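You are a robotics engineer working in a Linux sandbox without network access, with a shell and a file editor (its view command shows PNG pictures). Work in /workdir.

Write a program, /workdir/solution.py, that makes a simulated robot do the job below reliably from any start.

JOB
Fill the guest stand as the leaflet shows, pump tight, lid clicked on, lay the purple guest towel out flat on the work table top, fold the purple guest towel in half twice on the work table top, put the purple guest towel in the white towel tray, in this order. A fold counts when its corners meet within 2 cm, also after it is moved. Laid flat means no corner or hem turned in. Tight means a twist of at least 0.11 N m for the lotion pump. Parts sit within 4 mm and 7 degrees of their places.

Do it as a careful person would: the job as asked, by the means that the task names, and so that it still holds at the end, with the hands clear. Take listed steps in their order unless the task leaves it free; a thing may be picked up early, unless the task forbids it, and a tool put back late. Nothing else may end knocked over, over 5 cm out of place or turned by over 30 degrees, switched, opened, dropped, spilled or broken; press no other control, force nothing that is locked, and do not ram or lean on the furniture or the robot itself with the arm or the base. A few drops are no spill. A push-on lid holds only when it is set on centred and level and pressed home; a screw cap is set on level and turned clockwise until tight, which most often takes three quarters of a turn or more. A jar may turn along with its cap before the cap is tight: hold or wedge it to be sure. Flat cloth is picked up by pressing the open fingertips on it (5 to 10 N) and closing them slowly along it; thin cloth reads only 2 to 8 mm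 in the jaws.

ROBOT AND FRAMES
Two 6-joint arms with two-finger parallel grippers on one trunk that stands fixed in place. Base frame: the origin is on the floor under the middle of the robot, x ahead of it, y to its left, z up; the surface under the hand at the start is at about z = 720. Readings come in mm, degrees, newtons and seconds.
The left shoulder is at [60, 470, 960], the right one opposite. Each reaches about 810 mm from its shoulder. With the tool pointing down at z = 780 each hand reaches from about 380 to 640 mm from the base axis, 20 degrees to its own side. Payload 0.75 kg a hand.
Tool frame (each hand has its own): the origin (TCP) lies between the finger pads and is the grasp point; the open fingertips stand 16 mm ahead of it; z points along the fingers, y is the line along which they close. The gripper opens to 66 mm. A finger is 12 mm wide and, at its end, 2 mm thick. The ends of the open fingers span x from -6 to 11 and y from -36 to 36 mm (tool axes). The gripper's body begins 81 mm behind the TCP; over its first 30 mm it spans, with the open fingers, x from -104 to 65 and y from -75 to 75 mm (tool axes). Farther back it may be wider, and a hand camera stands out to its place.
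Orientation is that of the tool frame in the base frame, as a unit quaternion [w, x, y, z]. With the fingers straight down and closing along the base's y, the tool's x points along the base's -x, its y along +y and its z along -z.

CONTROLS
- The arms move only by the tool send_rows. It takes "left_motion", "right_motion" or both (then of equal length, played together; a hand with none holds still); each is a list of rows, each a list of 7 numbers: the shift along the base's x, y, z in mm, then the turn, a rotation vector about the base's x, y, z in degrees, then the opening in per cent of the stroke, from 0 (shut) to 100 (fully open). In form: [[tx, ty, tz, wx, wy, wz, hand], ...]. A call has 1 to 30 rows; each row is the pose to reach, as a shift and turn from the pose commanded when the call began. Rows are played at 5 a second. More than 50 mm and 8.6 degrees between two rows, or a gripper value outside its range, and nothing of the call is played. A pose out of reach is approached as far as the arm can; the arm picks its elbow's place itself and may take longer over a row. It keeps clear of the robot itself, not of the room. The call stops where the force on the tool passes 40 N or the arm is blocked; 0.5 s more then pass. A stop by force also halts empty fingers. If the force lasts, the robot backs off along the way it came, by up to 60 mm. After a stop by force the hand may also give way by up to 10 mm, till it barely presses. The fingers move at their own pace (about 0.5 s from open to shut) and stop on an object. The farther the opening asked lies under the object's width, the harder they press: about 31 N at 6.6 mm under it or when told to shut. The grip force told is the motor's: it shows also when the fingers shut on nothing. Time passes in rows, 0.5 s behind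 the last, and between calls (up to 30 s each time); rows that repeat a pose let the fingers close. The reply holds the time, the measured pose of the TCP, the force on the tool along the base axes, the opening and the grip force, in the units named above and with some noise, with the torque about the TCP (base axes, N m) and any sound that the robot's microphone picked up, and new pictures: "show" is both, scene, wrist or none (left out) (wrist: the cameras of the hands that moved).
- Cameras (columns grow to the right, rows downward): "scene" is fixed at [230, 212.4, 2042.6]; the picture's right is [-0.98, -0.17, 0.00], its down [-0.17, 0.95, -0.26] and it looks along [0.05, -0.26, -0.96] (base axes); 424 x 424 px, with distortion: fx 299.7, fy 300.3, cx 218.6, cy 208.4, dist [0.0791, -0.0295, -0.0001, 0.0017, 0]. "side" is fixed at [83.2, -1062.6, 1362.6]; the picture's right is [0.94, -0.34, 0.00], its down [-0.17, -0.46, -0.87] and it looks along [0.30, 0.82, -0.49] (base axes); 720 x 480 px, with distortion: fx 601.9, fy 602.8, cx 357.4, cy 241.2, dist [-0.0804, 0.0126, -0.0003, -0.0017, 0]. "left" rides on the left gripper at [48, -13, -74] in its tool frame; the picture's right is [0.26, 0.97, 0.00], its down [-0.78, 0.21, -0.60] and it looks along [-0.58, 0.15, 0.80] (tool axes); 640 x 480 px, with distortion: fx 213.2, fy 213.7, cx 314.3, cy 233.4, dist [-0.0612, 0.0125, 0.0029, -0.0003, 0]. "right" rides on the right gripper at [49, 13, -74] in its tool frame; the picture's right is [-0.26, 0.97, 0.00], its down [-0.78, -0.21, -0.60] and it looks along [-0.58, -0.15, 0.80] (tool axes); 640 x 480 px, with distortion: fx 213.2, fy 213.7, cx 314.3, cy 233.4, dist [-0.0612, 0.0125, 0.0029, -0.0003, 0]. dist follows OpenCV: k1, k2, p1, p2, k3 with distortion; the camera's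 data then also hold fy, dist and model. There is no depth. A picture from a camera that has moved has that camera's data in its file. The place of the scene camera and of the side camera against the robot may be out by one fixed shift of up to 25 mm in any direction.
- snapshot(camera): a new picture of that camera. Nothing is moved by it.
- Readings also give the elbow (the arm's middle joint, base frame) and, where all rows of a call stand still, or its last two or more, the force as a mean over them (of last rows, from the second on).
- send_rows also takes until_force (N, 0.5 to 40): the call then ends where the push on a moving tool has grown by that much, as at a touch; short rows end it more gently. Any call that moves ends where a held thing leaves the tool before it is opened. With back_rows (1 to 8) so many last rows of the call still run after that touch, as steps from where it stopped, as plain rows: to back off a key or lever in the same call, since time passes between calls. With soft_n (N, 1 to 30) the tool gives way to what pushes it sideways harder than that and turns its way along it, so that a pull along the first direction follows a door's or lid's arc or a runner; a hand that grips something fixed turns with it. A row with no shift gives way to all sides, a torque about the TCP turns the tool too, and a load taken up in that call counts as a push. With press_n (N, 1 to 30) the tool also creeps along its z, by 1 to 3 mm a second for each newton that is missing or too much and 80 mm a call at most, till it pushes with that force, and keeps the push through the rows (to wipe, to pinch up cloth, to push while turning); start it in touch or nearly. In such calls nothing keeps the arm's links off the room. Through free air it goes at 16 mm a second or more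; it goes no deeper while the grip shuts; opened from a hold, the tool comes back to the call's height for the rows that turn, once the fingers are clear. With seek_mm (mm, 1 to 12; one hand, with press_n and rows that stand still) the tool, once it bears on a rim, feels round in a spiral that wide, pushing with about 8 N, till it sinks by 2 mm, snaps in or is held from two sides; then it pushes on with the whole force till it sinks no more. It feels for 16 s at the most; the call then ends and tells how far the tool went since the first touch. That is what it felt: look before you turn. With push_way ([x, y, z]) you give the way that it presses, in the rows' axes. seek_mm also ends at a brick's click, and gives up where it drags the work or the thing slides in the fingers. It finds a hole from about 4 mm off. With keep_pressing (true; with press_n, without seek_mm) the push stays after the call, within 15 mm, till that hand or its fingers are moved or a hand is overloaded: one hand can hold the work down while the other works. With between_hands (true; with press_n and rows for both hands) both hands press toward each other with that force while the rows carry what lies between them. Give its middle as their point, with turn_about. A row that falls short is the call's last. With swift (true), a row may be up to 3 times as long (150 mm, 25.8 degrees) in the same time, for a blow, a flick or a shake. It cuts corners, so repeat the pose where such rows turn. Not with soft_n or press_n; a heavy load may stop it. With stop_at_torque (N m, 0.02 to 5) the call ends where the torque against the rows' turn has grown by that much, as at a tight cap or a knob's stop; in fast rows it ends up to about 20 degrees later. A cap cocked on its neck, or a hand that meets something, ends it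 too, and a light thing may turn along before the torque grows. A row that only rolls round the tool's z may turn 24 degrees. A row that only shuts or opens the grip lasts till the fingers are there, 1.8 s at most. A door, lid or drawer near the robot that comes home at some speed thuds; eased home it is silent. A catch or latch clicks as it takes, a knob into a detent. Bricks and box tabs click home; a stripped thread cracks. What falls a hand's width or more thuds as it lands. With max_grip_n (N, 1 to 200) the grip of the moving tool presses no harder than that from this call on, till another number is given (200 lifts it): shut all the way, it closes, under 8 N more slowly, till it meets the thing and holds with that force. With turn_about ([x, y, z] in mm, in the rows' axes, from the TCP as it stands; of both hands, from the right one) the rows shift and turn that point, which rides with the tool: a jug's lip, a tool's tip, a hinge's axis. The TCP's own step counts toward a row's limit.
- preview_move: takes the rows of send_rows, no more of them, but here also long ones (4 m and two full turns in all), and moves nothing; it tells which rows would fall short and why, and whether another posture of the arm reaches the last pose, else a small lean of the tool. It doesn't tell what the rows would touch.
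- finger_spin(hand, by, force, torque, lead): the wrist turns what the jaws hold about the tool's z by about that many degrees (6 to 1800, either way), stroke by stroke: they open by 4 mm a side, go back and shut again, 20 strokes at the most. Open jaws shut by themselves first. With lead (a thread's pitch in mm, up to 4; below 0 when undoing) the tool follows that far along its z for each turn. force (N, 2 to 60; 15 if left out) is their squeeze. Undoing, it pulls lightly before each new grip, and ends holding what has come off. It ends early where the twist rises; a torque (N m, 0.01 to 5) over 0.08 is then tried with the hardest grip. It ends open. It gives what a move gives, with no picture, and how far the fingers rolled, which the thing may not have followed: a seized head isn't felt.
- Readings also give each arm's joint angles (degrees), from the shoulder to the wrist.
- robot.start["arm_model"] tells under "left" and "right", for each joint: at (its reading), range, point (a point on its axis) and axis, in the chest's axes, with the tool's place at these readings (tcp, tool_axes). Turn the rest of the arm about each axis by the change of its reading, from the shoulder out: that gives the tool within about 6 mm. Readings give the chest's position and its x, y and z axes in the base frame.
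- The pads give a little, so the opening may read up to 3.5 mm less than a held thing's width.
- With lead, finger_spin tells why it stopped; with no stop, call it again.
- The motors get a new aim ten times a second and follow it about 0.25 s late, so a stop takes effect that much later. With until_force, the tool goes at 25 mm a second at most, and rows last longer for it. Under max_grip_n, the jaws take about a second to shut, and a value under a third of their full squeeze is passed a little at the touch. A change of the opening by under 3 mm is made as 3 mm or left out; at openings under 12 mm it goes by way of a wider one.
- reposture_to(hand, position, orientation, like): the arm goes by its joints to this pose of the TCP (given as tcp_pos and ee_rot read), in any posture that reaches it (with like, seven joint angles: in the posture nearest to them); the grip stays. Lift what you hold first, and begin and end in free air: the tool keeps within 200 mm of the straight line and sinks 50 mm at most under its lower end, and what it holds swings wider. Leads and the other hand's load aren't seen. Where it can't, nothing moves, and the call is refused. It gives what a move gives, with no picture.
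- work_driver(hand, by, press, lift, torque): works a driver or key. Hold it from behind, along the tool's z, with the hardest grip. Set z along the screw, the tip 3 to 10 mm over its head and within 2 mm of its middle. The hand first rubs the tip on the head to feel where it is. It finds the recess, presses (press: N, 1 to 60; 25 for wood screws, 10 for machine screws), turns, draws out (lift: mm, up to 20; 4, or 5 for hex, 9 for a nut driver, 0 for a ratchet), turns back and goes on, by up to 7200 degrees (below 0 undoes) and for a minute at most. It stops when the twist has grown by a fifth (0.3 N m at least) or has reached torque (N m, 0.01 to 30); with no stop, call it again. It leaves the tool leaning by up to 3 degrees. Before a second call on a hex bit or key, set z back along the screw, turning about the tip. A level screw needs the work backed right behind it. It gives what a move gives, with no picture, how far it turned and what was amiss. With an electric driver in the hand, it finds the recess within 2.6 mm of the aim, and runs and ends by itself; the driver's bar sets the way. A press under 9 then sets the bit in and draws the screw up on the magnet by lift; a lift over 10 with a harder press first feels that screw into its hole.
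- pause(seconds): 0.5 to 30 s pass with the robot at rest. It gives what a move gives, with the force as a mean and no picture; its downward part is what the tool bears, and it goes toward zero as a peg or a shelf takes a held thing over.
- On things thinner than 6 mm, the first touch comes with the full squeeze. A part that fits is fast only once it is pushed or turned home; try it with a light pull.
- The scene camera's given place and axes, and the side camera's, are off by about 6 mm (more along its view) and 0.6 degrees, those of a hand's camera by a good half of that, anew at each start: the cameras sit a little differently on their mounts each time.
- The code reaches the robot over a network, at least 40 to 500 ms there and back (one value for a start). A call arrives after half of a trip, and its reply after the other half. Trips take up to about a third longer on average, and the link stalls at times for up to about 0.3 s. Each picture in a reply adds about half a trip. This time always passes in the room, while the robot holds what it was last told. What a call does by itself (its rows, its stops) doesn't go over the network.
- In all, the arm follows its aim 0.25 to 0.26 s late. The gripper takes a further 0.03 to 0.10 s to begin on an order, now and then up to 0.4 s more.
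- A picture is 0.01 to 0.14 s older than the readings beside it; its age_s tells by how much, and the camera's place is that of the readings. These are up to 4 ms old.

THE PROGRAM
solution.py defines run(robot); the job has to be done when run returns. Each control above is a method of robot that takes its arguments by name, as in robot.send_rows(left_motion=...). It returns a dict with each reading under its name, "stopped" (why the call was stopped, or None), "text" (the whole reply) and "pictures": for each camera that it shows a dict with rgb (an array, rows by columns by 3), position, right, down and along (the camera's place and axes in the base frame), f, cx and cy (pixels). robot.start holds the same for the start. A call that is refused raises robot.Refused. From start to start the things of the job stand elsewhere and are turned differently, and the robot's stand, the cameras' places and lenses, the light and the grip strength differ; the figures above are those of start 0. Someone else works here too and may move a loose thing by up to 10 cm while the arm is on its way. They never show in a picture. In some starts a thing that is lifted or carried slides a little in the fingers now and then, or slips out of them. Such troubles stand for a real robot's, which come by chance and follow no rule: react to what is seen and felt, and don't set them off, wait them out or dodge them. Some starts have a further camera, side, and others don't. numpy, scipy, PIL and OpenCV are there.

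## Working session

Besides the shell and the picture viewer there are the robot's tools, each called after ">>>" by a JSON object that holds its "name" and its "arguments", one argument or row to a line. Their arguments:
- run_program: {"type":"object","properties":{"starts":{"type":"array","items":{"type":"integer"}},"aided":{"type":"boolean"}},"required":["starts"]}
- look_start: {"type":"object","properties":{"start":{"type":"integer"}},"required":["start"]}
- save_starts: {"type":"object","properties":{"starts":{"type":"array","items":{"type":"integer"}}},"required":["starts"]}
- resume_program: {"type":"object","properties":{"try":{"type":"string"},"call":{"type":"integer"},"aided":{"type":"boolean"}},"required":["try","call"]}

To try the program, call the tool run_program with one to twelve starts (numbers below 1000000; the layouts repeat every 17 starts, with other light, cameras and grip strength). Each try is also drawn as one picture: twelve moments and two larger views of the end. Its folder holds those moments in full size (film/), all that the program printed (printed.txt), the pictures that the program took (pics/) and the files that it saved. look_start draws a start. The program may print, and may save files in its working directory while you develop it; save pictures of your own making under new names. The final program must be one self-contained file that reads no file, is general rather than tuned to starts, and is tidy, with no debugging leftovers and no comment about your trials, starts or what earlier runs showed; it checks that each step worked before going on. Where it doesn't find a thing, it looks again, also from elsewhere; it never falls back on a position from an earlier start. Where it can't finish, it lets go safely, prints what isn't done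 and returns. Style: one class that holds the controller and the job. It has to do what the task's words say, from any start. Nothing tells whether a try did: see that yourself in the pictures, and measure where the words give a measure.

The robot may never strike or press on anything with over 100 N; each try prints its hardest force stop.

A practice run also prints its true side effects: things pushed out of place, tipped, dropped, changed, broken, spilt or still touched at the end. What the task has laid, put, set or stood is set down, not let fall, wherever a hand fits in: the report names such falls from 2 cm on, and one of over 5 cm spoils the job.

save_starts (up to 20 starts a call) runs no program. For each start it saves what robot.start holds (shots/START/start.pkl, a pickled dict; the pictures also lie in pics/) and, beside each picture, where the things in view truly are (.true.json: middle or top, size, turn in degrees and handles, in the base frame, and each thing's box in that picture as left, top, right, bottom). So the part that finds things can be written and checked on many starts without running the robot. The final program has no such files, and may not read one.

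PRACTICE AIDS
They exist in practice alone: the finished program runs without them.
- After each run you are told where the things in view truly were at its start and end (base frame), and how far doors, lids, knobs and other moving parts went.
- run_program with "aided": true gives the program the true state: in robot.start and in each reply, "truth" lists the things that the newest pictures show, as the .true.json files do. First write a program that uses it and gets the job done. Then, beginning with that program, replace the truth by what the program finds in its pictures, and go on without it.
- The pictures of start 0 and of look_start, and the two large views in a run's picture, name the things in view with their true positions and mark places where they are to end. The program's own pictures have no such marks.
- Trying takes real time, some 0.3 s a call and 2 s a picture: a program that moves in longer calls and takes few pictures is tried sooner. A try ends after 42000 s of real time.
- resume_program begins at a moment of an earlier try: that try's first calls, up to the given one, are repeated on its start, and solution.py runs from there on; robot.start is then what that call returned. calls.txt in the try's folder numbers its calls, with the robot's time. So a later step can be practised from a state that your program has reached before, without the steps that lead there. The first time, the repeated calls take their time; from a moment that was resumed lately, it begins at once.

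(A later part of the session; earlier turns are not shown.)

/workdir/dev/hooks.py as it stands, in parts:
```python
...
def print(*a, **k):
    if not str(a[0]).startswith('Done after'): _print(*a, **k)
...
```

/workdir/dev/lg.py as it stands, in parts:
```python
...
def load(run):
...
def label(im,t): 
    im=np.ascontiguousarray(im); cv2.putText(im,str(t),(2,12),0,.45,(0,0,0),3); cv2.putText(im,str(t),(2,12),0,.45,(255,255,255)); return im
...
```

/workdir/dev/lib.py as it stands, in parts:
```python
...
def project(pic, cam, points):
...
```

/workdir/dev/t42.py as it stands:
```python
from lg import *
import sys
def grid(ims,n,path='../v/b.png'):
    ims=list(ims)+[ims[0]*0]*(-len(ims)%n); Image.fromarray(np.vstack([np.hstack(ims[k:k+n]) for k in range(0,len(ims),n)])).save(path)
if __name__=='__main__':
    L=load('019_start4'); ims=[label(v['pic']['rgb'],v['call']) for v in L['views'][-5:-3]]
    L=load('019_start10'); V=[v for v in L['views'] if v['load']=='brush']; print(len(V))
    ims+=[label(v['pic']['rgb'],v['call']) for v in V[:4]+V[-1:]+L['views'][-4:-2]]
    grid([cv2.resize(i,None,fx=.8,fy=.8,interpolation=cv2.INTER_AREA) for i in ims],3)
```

>>> {"name": "run_program", "arguments": {
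  "starts": [1,2,3,4,6,7,8,10,12,13,14,16],
  "aided": true
}}

```text
start 1: the program ran to its end; ended at 291 s after 133 calls; force stops 0; side effects: none; picture: runs/062_start1/film.png
truly, at the start (base frame, mm): guest stand middle [510.0, -390.0, 745.0], turned -90.0 degrees; round soap dish middle [375.0, -315.0, 739.0], turned -90.0 degrees; round rose soap middle [310.0, -315.0, 736.0], turned -90.0 degrees; tooth mug middle [376.0, -388.0, 763.0], turned -90.0 degrees; guest toothbrush middle [275.0, -406.0, 736.0], turned 0.0 degrees; lotion flask middle [311.0, -372.0, 763.0], turned -90.0 degrees; cotton wool pot middle [316.0, -433.0, 745.0], turned -90.0 degrees; lotion pump middle [368.0, -470.0, 759.0], turned -90.0 degrees; wooden pot lid middle [478.0, -442.0, 756.0], turned -90.0 degrees; purple guest towel middle [426.0, -70.0, 739.0], its own corners [[344.0, 19.0, 724.0], [419.0, -93.0, 723.0], [344.0, -180.0, 723.0], [556.0, -42.0, 723.0]], 30% lying open; work table top top [600.0, -38.0, 720.0], turned -90.0 degrees; guest towel tray top [403.0, 280.0, 725.0], turned -89.0 degrees; toiletries tray middle [328.0, -390.0, 745.0], turned -90.0 degrees; white towel tray middle [403.0, 280.0, 735.0], turned -89.0 degrees
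truly, at the end (base frame, mm): guest stand middle [510.0, -390.0, 745.0], turned -90.0 degrees; round soap dish middle [378.0, -312.0, 739.0], turned -89.0 degrees; round rose soap middle [312.0, -314.0, 736.0], turned -90.0 degrees; tooth mug middle [539.0, -393.0, 768.0], turned -90.0 degrees; guest toothbrush middle [275.0, -405.0, 736.0], turned 0.0 degrees; lotion flask middle [434.0, -344.0, 766.0], turned -50.0 degrees; cotton wool pot middle [477.0, -443.0, 750.0], turned -93.0 degrees; lotion pump middle [374.0, -447.0, 736.0], turned -90.0 degrees; wooden pot lid middle [400.0, -407.0, 742.0], turned -54.0 degrees; purple guest towel middle [426.0, -70.0, 739.0], its own corners [[344.0, 19.0, 724.0], [419.0, -93.0, 723.0], [344.0, -180.0, 723.0], [556.0, -42.0, 723.0]], 30% lying open; work table top top [600.0, -38.0, 720.0], turned -90.0 degrees; guest towel tray top [403.0, 280.0, 725.0], turned -89.0 degrees; toiletries tray middle [328.0, -390.0, 745.0], turned -90.0 degrees; white towel tray middle [403.0, 280.0, 735.0], turned -89.0 degrees
mug 0; flask 32; pump 84; lid 12; pot 0; dish 0; soap 0;

start 2: the program ran to its end; ended at 327 s after 144 calls; force stops 0; side effects: none; picture: runs/062_start2/film.png
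truly, at the start (base frame, mm): guest stand middle [510.0, -440.0, 745.0], turned -90.0 degrees; round soap dish middle [373.0, -388.0, 739.0], turned -94.0 degrees; round rose soap middle [308.0, -383.0, 736.0], turned -94.0 degrees; tooth mug middle [369.0, -460.0, 763.0], turned -94.0 degrees; guest toothbrush middle [267.0, -470.0, 736.0], turned -4.0 degrees; lotion flask middle [305.0, -440.0, 763.0], turned -94.0 degrees; cotton wool pot middle [306.0, -501.0, 745.0], turned -94.0 degrees; lotion pump middle [354.0, -542.0, 759.0], turned -94.0 degrees; wooden pot lid middle [478.0, -492.0, 756.0], turned -90.0 degrees; purple guest towel middle [426.0, -120.0, 739.0], its own corners [[344.0, -31.0, 724.0], [419.0, -143.0, 723.0], [344.0, -230.0, 723.0], [556.0, -92.0, 723.0]], 30% lying open; work table top top [600.0, -88.0, 720.0], turned -90.0 degrees; guest towel tray top [414.0, 245.0, 725.0], turned -58.0 degrees; toiletries tray middle [321.0, -459.0, 745.0], turned -94.0 degrees; white towel tray middle [414.0, 245.0, 735.0], turned -58.0 degrees
truly, at the end (base frame, mm): guest stand middle [510.0, -440.0, 745.0], turned -90.0 degrees; round soap dish middle [425.0, -393.0, 747.0], turned -101.0 degrees; round rose soap middle [359.0, -386.0, 736.0], turned -99.0 degrees; tooth mug middle [539.0, -442.0, 768.0], turned -96.0 degrees; guest toothbrush middle [240.0, -468.0, 741.0], turned -26.0 degrees; lotion flask middle [372.0, -470.0, 746.0], turned 47.0 degrees; cotton wool pot middle [287.0, -542.0, 748.0], turned 138.0 degrees; lotion pump middle [377.0, -560.0, 752.0], turned -164.0 degrees; wooden pot lid middle [451.0, -479.0, 756.0], turned -115.0 degrees; purple guest towel middle [426.0, -120.0, 739.0], its own corners [[344.0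, -31.0, 724.0], [419.0, -143.0, 723.0], [344.0, -230.0, 723.0], [556.0, -92.0, 723.0]], 30% lying open; work table top top [600.0, -88.0, 720.0], turned -90.0 degrees; guest towel tray top [414.0, 245.0, 725.0], turned -58.0 degrees; toiletries tray middle [315.0, -462.0, 745.0], turned -96.0 degrees; white towel tray middle [414.0, 245.0, 735.0], turned -58.0 degrees
mug 0; flask 91; lid 0; pot 90; dish 39; soap 0;

start 3: the program ran to its end; ended at 372 s after 167 calls; force stops 0; side effects: none; picture: runs/062_start3/film.png
truly, at the start (base frame, mm): guest stand middle [510.0, -340.0, 745.0], turned -90.0 degrees; round soap dish middle [367.0, -277.0, 739.0], turned -89.0 degrees; round rose soap middle [302.0, -278.0, 736.0], turned -89.0 degrees; tooth mug middle [369.0, -350.0, 763.0], turned -89.0 degrees; guest toothbrush middle [268.0, -369.0, 736.0], turned 1.0 degrees; lotion flask middle [304.0, -335.0, 763.0], turned -89.0 degrees; cotton wool pot middle [310.0, -396.0, 745.0], turned -89.0 degrees; lotion pump middle [362.0, -432.0, 759.0], turned -89.0 degrees; wooden pot lid middle [478.0, -392.0, 756.0], turned -90.0 degrees; purple guest towel middle [426.0, -20.0, 739.0], its own corners [[344.0, 69.0, 724.0], [419.0, -43.0, 723.0], [344.0, -130.0, 723.0], [556.0, 8.0, 723.0]], 30% lying open; work table top top [600.0, 12.0, 720.0], turned -90.0 degrees; guest towel tray top [449.0, 334.0, 725.0], turned -99.0 degrees; toiletries tray middle [321.0, -353.0, 745.0], turned -89.0 degrees; white towel tray middle [449.0, 334.0, 735.0], turned -99.0 degrees
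truly, at the end (base frame, mm): guest stand middle [510.0, -340.0, 745.0], turned -90.0 degrees; round soap dish middle [424.0, -284.0, 746.0], turned -89.0 degrees; round rose soap middle [370.0, -275.0, 736.0], turned -89.0 degrees; tooth mug middle [538.0, -343.0, 768.0], turned -87.0 degrees; guest toothbrush middle [286.0, -371.0, 732.0], turned -1.0 degrees; lotion flask middle [350.0, -388.0, 746.0], turned -145.0 degrees; cotton wool pot middle [320.0, -425.0, 745.0], turned -77.0 degrees; lotion pump middle [431.0, -382.0, 741.0], turned -6.0 degrees; wooden pot lid middle [478.0, -387.0, 756.0], turned -94.0 degrees; purple guest towel middle [426.0, -20.0, 739.0], its own corners [[344.0, 69.0, 724.0], [419.0, -43.0, 723.0], [344.0, -130.0, 723.0], [556.0, 8.0, 723.0]], 30% lying open; work table top top [600.0, 12.0, 720.0], turned -90.0 degrees; guest towel tray top [449.0, 334.0, 725.0], turned -99.0 degrees; toiletries tray middle [321.0, -353.0, 745.0], turned -89.0 degrees; white towel tray middle [449.0, 334.0, 735.0], turned -99.0 degrees
mug 0; flask 91; lid 0; brush 90; dish 38; soap 0;

start 4: the program ran to its end; ended at 329 s after 152 calls; force stops 0; side effects: none; picture: runs/062_start4/film.png
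truly, at the start (base frame, mm): guest stand middle [460.0, -390.0, 745.0], turned -90.0 degrees; round soap dish middle [309.0, -333.0, 739.0], turned -85.0 degrees; round rose soap middle [244.0, -338.0, 736.0], turned -85.0 degrees; tooth mug middle [316.0, -406.0, 763.0], turned -85.0 degrees; guest toothbrush middle [217.0, -432.0, 736.0], turned 5.0 degrees; lotion flask middle [250.0, -395.0, 763.0], turned -85.0 degrees; cotton wool pot middle [260.0, -455.0, 745.0], turned -85.0 degrees; lotion pump middle [314.0, -488.0, 759.0], turned -85.0 degrees; wooden pot lid middle [428.0, -442.0, 756.0], turned -90.0 degrees; purple guest towel middle [376.0, -70.0, 739.0], its own corners [[294.0, 19.0, 724.0], [369.0, -93.0, 723.0], [294.0, -180.0, 723.0], [506.0, -42.0, 723.0]], 30% lying open; work table top top [550.0, -38.0, 720.0], turned -90.0 degrees; guest towel tray top [352.0, 260.0, 725.0], turned -85.0 degrees; toiletries tray middle [268.0, -412.0, 745.0], turned -85.0 degrees; white towel tray middle [352.0, 260.0, 735.0], turned -85.0 degrees
truly, at the end (base frame, mm): guest stand middle [465.0, -390.0, 745.0], turned -89.0 degrees; round soap dish middle [315.0, -328.0, 739.0], turned -87.0 degrees; round rose soap middle [238.0, -371.0, 736.0], turned -100.0 degrees; tooth mug middle [492.0, -393.0, 768.0], turned -86.0 degrees; guest toothbrush middle [237.0, -453.0, 732.0], turned -142.0 degrees; lotion flask middle [370.0, -415.0, 753.0], turned 83.0 degrees; cotton wool pot middle [290.0, -463.0, 748.0], turned 107.0 degrees; lotion pump middle [365.0, -468.0, 741.0], turned -91.0 degrees; wooden pot lid middle [384.0, -419.0, 779.0], turned -101.0 degrees; purple guest towel middle [376.0, -70.0, 739.0], its own corners [[294.0, 19.0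, 724.0], [369.0, -93.0, 723.0], [294.0, -180.0, 723.0], [506.0, -42.0, 723.0]], 30% lying open; work table top top [550.0, -38.0, 720.0], turned -90.0 degrees; guest towel tray top [352.0, 260.0, 725.0], turned -85.0 degrees; toiletries tray middle [268.0, -412.0, 745.0], turned -85.0 degrees; white towel tray middle [352.0, 260.0, 735.0], turned -85.0 degrees
mug 0; flask 89; pump 80; lid 14; brush 90; pot 90; dish 0; soap 0;

start 6: the program ran to its end; ended at 250 s after 108 calls; force stops 0; side effects: none; picture: runs/062_start6/film.png
truly, at the start (base frame, mm): guest stand middle [560.0, -390.0, 745.0], turned -90.0 degrees; round soap dish middle [416.0, -316.0, 739.0], turned -89.0 degrees; round rose soap middle [351.0, -317.0, 736.0], turned -89.0 degrees; tooth mug middle [419.0, -389.0, 763.0], turned -89.0 degrees; guest toothbrush middle [318.0, -409.0, 736.0], turned 1.0 degrees; lotion flask middle [354.0, -374.0, 763.0], turned -89.0 degrees; cotton wool pot middle [360.0, -435.0, 745.0], turned -89.0 degrees; lotion pump middle [412.0, -471.0, 759.0], turned -89.0 degrees; wooden pot lid middle [528.0, -442.0, 756.0], turned -90.0 degrees; purple guest towel middle [476.0, -70.0, 739.0], its own corners [[394.0, 19.0, 724.0], [469.0, -93.0, 723.0], [394.0, -180.0, 723.0], [606.0, -42.0, 723.0]], 30% lying open; work table top top [650.0, -38.0, 720.0], turned -90.0 degrees; guest towel tray top [455.0, 297.0, 725.0], turned -102.0 degrees; toiletries tray middle [371.0, -392.0, 745.0], turned -89.0 degrees; white towel tray middle [455.0, 297.0, 735.0], turned -102.0 degrees
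truly, at the end (base frame, mm): guest stand middle [560.0, -390.0, 745.0], turned -90.0 degrees; round soap dish middle [474.0, -329.0, 746.0], turned -89.0 degrees; round rose soap middle [390.0, -317.0, 736.0], turned -91.0 degrees; tooth mug middle [589.0, -393.0, 768.0], turned -89.0 degrees; guest toothbrush middle [318.0, -409.0, 736.0], turned 1.0 degrees; lotion flask middle [430.0, -421.0, 746.0], turned 55.0 degrees; cotton wool pot middle [350.0, -403.0, 748.0], turned -61.0 degrees; lotion pump middle [412.0, -471.0, 759.0], turned -89.0 degrees; wooden pot lid middle [507.0, -424.0, 756.0], turned -73.0 degrees; purple guest towel middle [476.0, -70.0, 739.0], its own corners [[394.0, 19.0, 724.0], [469.0, -93.0, 723.0], [394.0, -180.0, 723.0], [606.0, -42.0, 723.0]], 30% lying open; work table top top [650.0, -38.0, 720.0], turned -90.0 degrees; guest towel tray top [455.0, 297.0, 725.0], turned -102.0 degrees; toiletries tray middle [371.0, -392.0, 745.0], turned -89.0 degrees; white towel tray middle [455.0, 297.0, 735.0], turned -102.0 degrees
mug 0; flask 90; lid 0; pot 90; dish 37; soap 0;

start 7: the program ran to its end; ended at 331 s after 138 calls; force stops 0; side effects: none; picture: runs/062_start7/film.png
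truly, at the start (base frame, mm): guest stand middle [560.0, -390.0, 745.0], turned -90.0 degrees; round soap dish middle [412.0, -334.0, 739.0], turned -89.0 degrees; round rose soap middle [347.0, -336.0, 736.0], turned -89.0 degrees; tooth mug middle [415.0, -407.0, 763.0], turned -89.0 degrees; guest toothbrush middle [314.0, -427.0, 736.0], turned 1.0 degrees; lotion flask middle [349.0, -393.0, 763.0], turned -89.0 degrees; cotton wool pot middle [356.0, -454.0, 745.0], turned -89.0 degrees; lotion pump middle [408.0, -489.0, 759.0], turned -89.0 degrees; wooden pot lid middle [528.0, -442.0, 756.0], turned -90.0 degrees; purple guest towel middle [476.0, -70.0, 739.0], its own corners [[394.0, 19.0, 724.0], [469.0, -93.0, 723.0], [394.0, -180.0, 723.0], [606.0, -42.0, 723.0]], 30% lying open; work table top top [650.0, -38.0, 720.0], turned -90.0 degrees; guest towel tray top [488.0, 303.0, 725.0], turned -114.0 degrees; toiletries tray middle [367.0, -410.0, 745.0], turned -89.0 degrees; white towel tray middle [488.0, 303.0, 735.0], turned -114.0 degrees
truly, at the end (base frame, mm): guest stand middle [561.0, -390.0, 745.0], turned -90.0 degrees; round soap dish middle [415.0, -333.0, 739.0], turned -87.0 degrees; round rose soap middle [415.0, -336.0, 755.0], turned -63.0 degrees; tooth mug middle [589.0, -393.0, 768.0], turned -87.0 degrees; guest toothbrush middle [365.0, -439.0, 730.0], turned -153.0 degrees; lotion flask middle [467.0, -411.0, 748.0], turned 113.0 degrees; cotton wool pot middle [420.0, -435.0, 745.0], turned -32.0 degrees; lotion pump middle [410.0, -494.0, 759.0], turned -39.0 degrees; wooden pot lid middle [449.0, -485.0, 738.0], turned -22.0 degrees; purple guest towel middle [476.0, -70.0, 739.0], its own corners [[394.0, 19.0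, 724.0], [469.0, -93.0, 723.0], [394.0, -180.0, 723.0], [606.0, -42.0, 723.0]], 30% lying open; work table top top [650.0, -38.0, 720.0], turned -90.0 degrees; guest towel tray top [488.0, 303.0, 725.0], turned -114.0 degrees; toiletries tray middle [367.0, -411.0, 745.0], turned -88.0 degrees; white towel tray middle [488.0, 303.0, 735.0], turned -114.0 degrees
mug 0; flask 119; pump 0; lid 141; brush 90; pot 0; dish 0; soap 0;

start 8: the program ran to its end; ended at 259 s after 110 calls; force stops 0; side effects: none; picture: runs/062_start8/film.png
truly, at the start (base frame, mm): guest stand middle [510.0, -390.0, 745.0], turned -90.0 degrees; round soap dish middle [375.0, -315.0, 739.0], turned -90.0 degrees; round rose soap middle [310.0, -315.0, 736.0], turned -90.0 degrees; tooth mug middle [376.0, -388.0, 763.0], turned -90.0 degrees; guest toothbrush middle [275.0, -406.0, 736.0], turned 0.0 degrees; lotion flask middle [311.0, -372.0, 763.0], turned -90.0 degrees; cotton wool pot middle [316.0, -433.0, 745.0], turned -90.0 degrees; lotion pump middle [368.0, -470.0, 759.0], turned -90.0 degrees; wooden pot lid middle [478.0, -442.0, 756.0], turned -90.0 degrees; purple guest towel middle [426.0, -70.0, 739.0], its own corners [[344.0, 19.0, 724.0], [419.0, -93.0, 723.0], [344.0, -180.0, 723.0], [556.0, -42.0, 723.0]], 30% lying open; work table top top [600.0, -38.0, 720.0], turned -90.0 degrees; guest towel tray top [421.0, 283.0, 725.0], turned -73.0 degrees; toiletries tray middle [328.0, -390.0, 745.0], turned -90.0 degrees; white towel tray middle [421.0, 283.0, 735.0], turned -73.0 degrees
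truly, at the end (base frame, mm): guest stand middle [510.0, -390.0, 745.0], turned -90.0 degrees; round soap dish middle [429.0, -331.0, 749.0], turned -90.0 degrees; round rose soap middle [356.0, -315.0, 736.0], turned -89.0 degrees; tooth mug middle [539.0, -393.0, 768.0], turned -90.0 degrees; guest toothbrush middle [258.0, -403.0, 736.0], turned -9.0 degrees; lotion flask middle [376.0, -435.0, 746.0], turned -126.0 degrees; cotton wool pot middle [321.0, -448.0, 748.0], turned 142.0 degrees; lotion pump middle [368.0, -470.0, 759.0], turned -90.0 degrees; wooden pot lid middle [451.0, -421.0, 756.0], turned -69.0 degrees; purple guest towel middle [426.0, -70.0, 739.0], its own corners [[344.0, 19.0, 724.0], [419.0, -93.0, 723.0], [344.0, -180.0, 723.0], [556.0, -42.0, 723.0]], 30% lying open; work table top top [600.0, -38.0, 720.0], turned -90.0 degrees; guest towel tray top [421.0, 283.0, 725.0], turned -73.0 degrees; toiletries tray middle [328.0, -390.0, 745.0], turned -90.0 degrees; white towel tray middle [421.0, 283.0, 735.0], turned -73.0 degrees
mug 0; flask 90; lid 0; pot 90; dish 47; soap 0;

start 10: the program ran to its end; ended at 324 s after 147 calls; force stops 0; side effects: none; picture: runs/062_start10/film.png
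truly, at the start (base frame, mm): guest stand middle [589.0, -392.0, 745.0], turned -87.0 degrees; round soap dish middle [425.0, -315.0, 739.0], turned -90.0 degrees; round rose soap middle [360.0, -315.0, 736.0], turned -90.0 degrees; tooth mug middle [426.0, -388.0, 763.0], turned -90.0 degrees; guest toothbrush middle [325.0, -406.0, 736.0], turned 0.0 degrees; lotion flask middle [361.0, -372.0, 763.0], turned -90.0 degrees; cotton wool pot middle [366.0, -433.0, 745.0], turned -90.0 degrees; lotion pump middle [418.0, -470.0, 759.0], turned -90.0 degrees; wooden pot lid middle [559.0, -445.0, 756.0], turned -87.0 degrees; purple guest towel middle [476.0, -70.0, 739.0], its own corners [[394.0, 19.0, 724.0], [469.0, -93.0, 723.0], [394.0, -180.0, 723.0], [606.0, -42.0, 723.0]], 30% lying open; work table top top [650.0, -38.0, 720.0], turned -90.0 degrees; guest towel tray top [466.0, 252.0, 725.0], turned -73.0 degrees; toiletries tray middle [378.0, -390.0, 745.0], turned -90.0 degrees; white towel tray middle [466.0, 252.0, 735.0], turned -73.0 degrees
truly, at the end (base frame, mm): guest stand middle [589.0, -392.0, 745.0], turned -87.0 degrees; round soap dish middle [427.0, -315.0, 739.0], turned -90.0 degrees; round rose soap middle [334.0, -303.0, 736.0], turned -122.0 degrees; tooth mug middle [618.0, -393.0, 768.0], turned -84.0 degrees; guest toothbrush middle [372.0, -406.0, 730.0], turned 166.0 degrees; lotion flask middle [493.0, -372.0, 741.0], turned -165.0 degrees; cotton wool pot middle [437.0, -408.0, 745.0], turned 152.0 degrees; lotion pump middle [469.0, -490.0, 744.0], turned 69.0 degrees; wooden pot lid middle [503.0, -491.0, 733.0], turned 44.0 degrees; purple guest towel middle [476.0, -70.0, 739.0], its own corners [[394.0, 19.0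, 724.0], [469.0, -93.0, 723.0], [394.0, -180.0, 723.0], [606.0, -42.0, 723.0]], 30% lying open; work table top top [650.0, -38.0, 720.0], turned -90.0 degrees; guest towel tray top [466.0, 252.0, 725.0], turned -73.0 degrees; toiletries tray middle [378.0, -390.0, 745.0], turned -90.0 degrees; white towel tray middle [466.0, 252.0, 735.0], turned -73.0 degrees
mug 0; flask 90; pump 0; lid 148; brush 90; pot 0; dish 0; soap 180;

start 12: the program ran to its end; ended at 297 s after 133 calls; force stops 0; side effects: none; picture: runs/062_start12/film.png
truly, at the start (base frame, mm): guest stand middle [531.0, -392.0, 745.0], turned -93.0 degrees; round soap dish middle [375.0, -315.0, 739.0], turned -90.0 degrees; round rose soap middle [310.0, -315.0, 736.0], turned -90.0 degrees; tooth mug middle [376.0, -388.0, 763.0], turned -90.0 degrees; guest toothbrush middle [275.0, -405.0, 736.0], turned 0.0 degrees; lotion flask middle [311.0, -372.0, 763.0], turned -90.0 degrees; cotton wool pot middle [316.0, -433.0, 745.0], turned -90.0 degrees; lotion pump middle [368.0, -470.0, 759.0], turned -90.0 degrees; wooden pot lid middle [496.0, -442.0, 756.0], turned -93.0 degrees; purple guest towel middle [426.0, -70.0, 739.0], its own corners [[344.0, 19.0, 724.0], [419.0, -93.0, 723.0], [344.0, -180.0, 723.0], [556.0, -41.0, 723.0]], 30% lying open; work table top top [600.0, -38.0, 720.0], turned -90.0 degrees; guest towel tray top [400.0, 290.0, 725.0], turned -101.0 degrees; toiletries tray middle [328.0, -390.0, 745.0], turned -90.0 degrees; white towel tray middle [400.0, 290.0, 735.0], turned -101.0 degrees; damp guest towel middle [453.0, -822.0, 775.0], its own corners [[544.0, -791.0, 763.0], [444.0, -736.0, 763.0], [295.0, -914.0, 763.0], [549.0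, -928.0, 764.0]], 49% lying open; muddy handkerchief middle [98.0, -782.0, 761.0], its own corners [[217.0, -702.0, 761.0], [24.0, -662.0, 761.0], [-17.0, -857.0, 761.0], [176.0, -896.0, 761.0]], 100% lying open
truly, at the end (base frame, mm): guest stand middle [530.0, -392.0, 745.0], turned -93.0 degrees; round soap dish middle [387.0, -310.0, 739.0], turned -89.0 degrees; round rose soap middle [311.0, -316.0, 736.0], turned -91.0 degrees; tooth mug middle [559.0, -396.0, 768.0], turned -90.0 degrees; guest toothbrush middle [275.0, -405.0, 736.0], turned 0.0 degrees; lotion flask middle [443.0, -374.0, 741.0], turned 176.0 degrees; cotton wool pot middle [494.0, -442.0, 750.0], turned -74.0 degrees; lotion pump middle [368.0, -455.0, 740.0], turned -137.0 degrees; wooden pot lid middle [399.0, -427.0, 737.0], turned -27.0 degrees; purple guest towel middle [426.0, -70.0, 739.0], its own corners [[344.0, 19.0, 724.0], [419.0, -93.0, 723.0], [344.0, -180.0, 723.0], [556.0, -41.0, 723.0]], 30% lying open; work table top top [600.0, -38.0, 720.0], turned -90.0 degrees; guest towel tray top [400.0, 290.0, 725.0], turned -101.0 degrees; toiletries tray middle [328.0, -390.0, 745.0], turned -90.0 degrees; white towel tray middle [400.0, 290.0, 735.0], turned -101.0 degrees
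mug 0; flask 91; pump 0; lid 131; pot 0; dish 0; soap 0;

start 13: the program ran to its end; ended at 278 s after 119 calls; force stops 0; side effects: none; picture: runs/062_start13/film.png
truly, at the start (base frame, mm): guest stand middle [460.0, -490.0, 745.0], turned -90.0 degrees; round soap dish middle [325.0, -415.0, 739.0], turned -90.0 degrees; round rose soap middle [260.0, -415.0, 736.0], turned -90.0 degrees; tooth mug middle [326.0, -488.0, 763.0], turned -90.0 degrees; guest toothbrush middle [225.0, -506.0, 736.0], turned 0.0 degrees; lotion flask middle [261.0, -472.0, 763.0], turned -90.0 degrees; cotton wool pot middle [266.0, -533.0, 745.0], turned -90.0 degrees; lotion pump middle [318.0, -570.0, 759.0], turned -90.0 degrees; wooden pot lid middle [428.0, -542.0, 756.0], turned -90.0 degrees; purple guest towel middle [376.0, -170.0, 739.0], its own corners [[294.0, -81.0, 724.0], [369.0, -193.0, 723.0], [294.0, -280.0, 723.0], [506.0, -142.0, 723.0]], 30% lying open; work table top top [550.0, -138.0, 720.0], turned -90.0 degrees; guest towel tray top [363.0, 159.0, 725.0], turned -92.0 degrees; toiletries tray middle [278.0, -490.0, 745.0], turned -90.0 degrees; white towel tray middle [363.0, 159.0, 735.0], turned -92.0 degrees
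truly, at the end (base frame, mm): guest stand middle [460.0, -490.0, 745.0], turned -90.0 degrees; round soap dish middle [379.0, -446.0, 749.0], turned -81.0 degrees; round rose soap middle [312.0, -416.0, 736.0], turned -87.0 degrees; tooth mug middle [487.0, -493.0, 768.0], turned -89.0 degrees; guest toothbrush middle [218.0, -506.0, 734.0], turned -28.0 degrees; lotion flask middle [336.0, -506.0, 746.0], turned 38.0 degrees; cotton wool pot middle [235.0, -571.0, 748.0], turned 32.0 degrees; lotion pump middle [318.0, -572.0, 759.0], turned -85.0 degrees; wooden pot lid middle [408.0, -527.0, 756.0], turned -75.0 degrees; purple guest towel middle [376.0, -170.0, 739.0], its own corners [[294.0, -81.0, 724.0], [369.0, -193.0, 723.0], [294.0, -280.0, 723.0], [506.0, -142.0, 723.0]], 30% lying open; work table top top [550.0, -138.0, 720.0], turned -90.0 degrees; guest towel tray top [363.0, 159.0, 725.0], turned -92.0 degrees; toiletries tray middle [278.0, -490.0, 745.0], turned -90.0 degrees; white towel tray middle [363.0, 159.0, 735.0], turned -92.0 degrees; guest stand leaflet middle [770.0, -351.0, 853.0], turned -99.0 degrees
mug 0; flask 91; lid 0; pot 90; dish 45; soap 0;

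start 14: the program ran to its end; ended at 280 s after 139 calls; force stops 1, the hardest at 40 N; side effects: none; picture: runs/062_start14/film.png
truly, at the start (base frame, mm): guest stand middle [510.0, -390.0, 745.0], turned -90.0 degrees; round soap dish middle [363.0, -325.0, 739.0], turned -87.0 degrees; round rose soap middle [298.0, -328.0, 736.0], turned -87.0 degrees; tooth mug middle [368.0, -398.0, 763.0], turned -87.0 degrees; guest toothbrush middle [268.0, -420.0, 736.0], turned 3.0 degrees; lotion flask middle [302.0, -385.0, 763.0], turned -87.0 degrees; cotton wool pot middle [310.0, -446.0, 745.0], turned -87.0 degrees; lotion pump middle [364.0, -480.0, 759.0], turned -87.0 degrees; wooden pot lid middle [478.0, -442.0, 756.0], turned -90.0 degrees; purple guest towel middle [426.0, -70.0, 739.0], its own corners [[344.0, 19.0, 724.0], [419.0, -93.0, 723.0], [344.0, -180.0, 723.0], [556.0, -42.0, 723.0]], 30% lying open; work table top top [600.0, -38.0, 720.0], turned -90.0 degrees; guest towel tray top [429.0, 293.0, 725.0], turned -103.0 degrees; toiletries tray middle [320.0, -402.0, 745.0], turned -87.0 degrees; white towel tray middle [429.0, 293.0, 735.0], turned -103.0 degrees
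truly, at the end (base frame, mm): guest stand middle [510.0, -390.0, 745.0], turned -90.0 degrees; round soap dish middle [428.0, -345.0, 748.0], turned -74.0 degrees; round rose soap middle [375.0, -324.0, 736.0], turned -95.0 degrees; tooth mug middle [539.0, -393.0, 768.0], turned -86.0 degrees; guest toothbrush middle [268.0, -420.0, 736.0], turned 3.0 degrees; lotion flask middle [381.0, -453.0, 746.0], turned 64.0 degrees; cotton wool pot middle [369.0, -394.0, 745.0], turned -168.0 degrees; lotion pump middle [365.0, -479.0, 759.0], turned -101.0 degrees; wooden pot lid middle [484.0, -441.0, 756.0], turned -90.0 degrees; purple guest towel middle [426.0, -70.0, 739.0], its own corners [[344.0, 19.0, 724.0], [419.0, -93.0, 723.0], [344.0, -180.0, 723.0], [556.0, -42.0, 723.0]], 30% lying open; work table top top [600.0, -38.0, 720.0], turned -90.0 degrees; guest towel tray top [429.0, 293.0, 725.0], turned -103.0 degrees; toiletries tray middle [320.0, -402.0, 745.0], turned -87.0 degrees; white towel tray middle [429.0, 293.0, 735.0], turned -103.0 degrees
mug 0; flask 90; pot 0; dish 56; soap 0;

start 16: the program ran to its end; ended at 257 s after 122 calls; force stops 1, the hardest at 40 N; side effects: none; picture: runs/062_start16/film.png
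truly, at the start (base frame, mm): guest stand middle [560.0, -340.0, 745.0], turned -90.0 degrees; round soap dish middle [425.0, -265.0, 739.0], turned -90.0 degrees; round rose soap middle [360.0, -265.0, 736.0], turned -90.0 degrees; tooth mug middle [426.0, -338.0, 763.0], turned -90.0 degrees; guest toothbrush middle [325.0, -356.0, 736.0], turned 0.0 degrees; lotion flask middle [361.0, -322.0, 763.0], turned -90.0 degrees; cotton wool pot middle [366.0, -383.0, 745.0], turned -90.0 degrees; lotion pump middle [418.0, -420.0, 759.0], turned -90.0 degrees; wooden pot lid middle [528.0, -392.0, 756.0], turned -90.0 degrees; purple guest towel middle [476.0, -20.0, 739.0], its own corners [[394.0, 69.0, 724.0], [469.0, -43.0, 723.0], [394.0, -130.0, 723.0], [606.0, 8.0, 723.0]], 30% lying open; work table top top [650.0, 12.0, 720.0], turned -90.0 degrees; guest towel tray top [482.0, 339.0, 725.0], turned -86.0 degrees; toiletries tray middle [378.0, -340.0, 745.0], turned -90.0 degrees; white towel tray middle [482.0, 339.0, 735.0], turned -86.0 degrees
truly, at the end (base frame, mm): guest stand middle [559.0, -340.0, 745.0], turned -90.0 degrees; round soap dish middle [498.0, -291.0, 758.0], turned -103.0 degrees; round rose soap middle [401.0, -313.0, 736.0], turned -90.0 degrees; tooth mug middle [588.0, -343.0, 768.0], turned -87.0 degrees; guest toothbrush middle [325.0, -355.0, 736.0], turned 0.0 degrees; lotion flask middle [442.0, -397.0, 750.0], turned -143.0 degrees; cotton wool pot middle [527.0, -395.0, 758.0], turned -105.0 degrees; lotion pump middle [417.0, -421.0, 759.0], turned -85.0 degrees; wooden pot lid middle [471.0, -340.0, 736.0], turned 37.0 degrees; purple guest towel middle [476.0, -20.0, 739.0], its own corners [[394.0, 69.0, 724.0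], [469.0, -43.0, 723.0], [394.0, -130.0, 723.0], [606.0, 8.0, 723.0]], 30% lying open; work table top top [650.0, 12.0, 720.0], turned -90.0 degrees; guest towel tray top [482.0, 339.0, 725.0], turned -86.0 degrees; toiletries tray middle [378.0, -340.0, 745.0], turned -90.0 degrees; white towel tray middle [482.0, 339.0, 735.0], turned -86.0 degrees
mug 0; flask 82; lid 0; pot 0; dish 0; soap 0;
```

```bash
cd /workdir/dev && cat lg.py; cat > t111.py <<'EOF'
# collect dropped-thing cases into one pickle
from t42 import *
import glob,pickle,re
cases=[]
for d in sorted(glob.glob('../runs/062_*')):
    L=load(d[8:])
    for l in open(d+'/log.txt'):
        if l.startswith('FELL'):
            w=l.split(); n,a,b=w[1],int(w[2]),int(w[3])
            V=[v for v in L['views'] if a<v['call']<=b]
            cases.append(dict(run=d[8:],name=n,views=V,table=L['table'],mount=L['mount']))
for run,n,calls in (('061_start111','pot',(181,200)),):
    L=load(run); V=[v for v in L['views'] if calls[0]<v['call']<=calls[1]][:4]; cases.append(dict(run=run,name=n,views=V,table=L['table'],mount=L['mount']))
pickle.dump(cases,open('drops.pkl','wb')); print(len(cases))
EOF
python t111.py; ls -la drops.pkl
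cat > t112.py <<'EOF'
from t42 import *
import pickle
from lib import *
NAMES = {'mug': 'tooth mug', 'flask': 'lotion flask', 'pot': 'cotton wool pot', 'dish': 'round soap dish', 'soap': 'round rose soap', 'pump': 'lotion pump', 'lid': 'wooden pot lid', 'brush': 'guest toothbrush'}
C=pickle.load(open('drops.pkl','rb'))
def truth(c): return c['views'][-1]['truth'][NAMES[c['name']]]
def crop(v,p,r=60,s=2,im=None):
    u=project(v['pic'],v['cam'],np.array(p,float)); im=v['pic']['rgb'] if im is None else im
    return cv2.resize(cv2.getRectSubPix(im,(2*r,2*r),tuple(u.round())),None,fx=s,fy=s,interpolation=cv2.INTER_CUBIC)
if __name__=='__main__':
    ims=[label(crop(c['views'][1],truth(c)['centre'],55),'%d %s %d'%(k,c['name'],truth(c)['tilt'])) for k,c in sorted(enumerate(C),key=lambda x:x[1]['name']) if truth(c)['tilt']>3]
    grid(ims,7)
EOF
python t112.py
```

```text
from lib import *
from dv import show,sheet,pickle,json,glob,Image,bundle,marks
def load(run):
    d=f'/workdir/runs/{run}'; L=pickle.load(open(d+'/log.pkl','rb'))
    F={c:sorted(glob.glob(f'{d}/pics/*_{c}.png'),key=lambda f:int(f.split('/')[-1].split('_')[0])) for c in('left','right','scene','side')}
    n={c:sum(1 for l in L['log'] if c in l['reply']['pictures']) for c in F}; F={c:F[c][len(F[c])-n[c]:] for c in F}
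    for l in L['log']:
        for c,p in l['reply']['pictures'].items(): p['rgb']=np.array(Image.open(F[c].pop(0)).convert('RGB'))
    for v in L['views']:
        ls=[l for l in L['log'][:v['call']] if v['hand'] in l['reply']['pictures']]
        v['pic']=(ls[-1]['reply'] if ls else L['start'])['pictures'][v['hand']]
    return L
def view_of(L,v):
    h=v['hand']; m=finger_mask(v['pic'],L['mount'][h],v['gap']); return SimpleNamespace(pic=v['pic'],cam=v['cam'],lab=lab_image(v['pic']['rgb']),hidden=m,covered=m,hand=h,tint=tint_of(v['pic']['rgb'],L['table'][h]))
def closeup(pic,cam,c,S,n=250,up=(0,0,1)):
    a=unit(c-cam[:3,3]); r=unit(np.cross(a,up)); dn=np.cross(a,r)
    g=np.linspace(-S,S,n); P=c+g[None,:,None]*r+g[:,None,None]*dn
    return cv2.remap(pic['rgb'],project(pic,cam,P).astype(np.float32),None,cv2.INTER_CUBIC)
def label(im,t): 
    im=np.ascontiguousarray(im); cv2.putText(im,str(t),(2,12),0,.45,(0,0,0),3); cv2.putText(im,str(t),(2,12),0,.45,(255,255,255)); return im
NAMES={'mug':'tooth mug','flask':'lotion flask','pot':'cotton wool pot','dish':'round soap dish','soap':'round rose soap','pump':'lotion pump','lid':'wooden pot lid','brush':'guest toothbrush','towel':'purple guest towel','stand':'guest stand','blue tray':'toiletries tray','white tray':'white towel tray'}
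def shot(s):
    r=SimpleNamespace(start=pickle.load(open(f'/workdir/shots/{s}/start.pkl','rb'))); T={}
    r.snapshot=lambda camera:r.start
    for f in glob.glob(f'/workdir/shots/{s}/**/*.true.json',recursive=True):
        j=json.load(open(f))
        for t in (j if isinstance(j,list) else j['things']): T[t['name']]=t
    return Job(r),T
def to_est(J,T,board='blue tray'):
    t=T[NAMES[board]]; return J.board(board)@inverse(board_pose([*t['centre'][:2],t['yaw']+90]))
80
-rw-r--r-- 1 agent agent 296311025 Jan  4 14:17 drops.pkl
```

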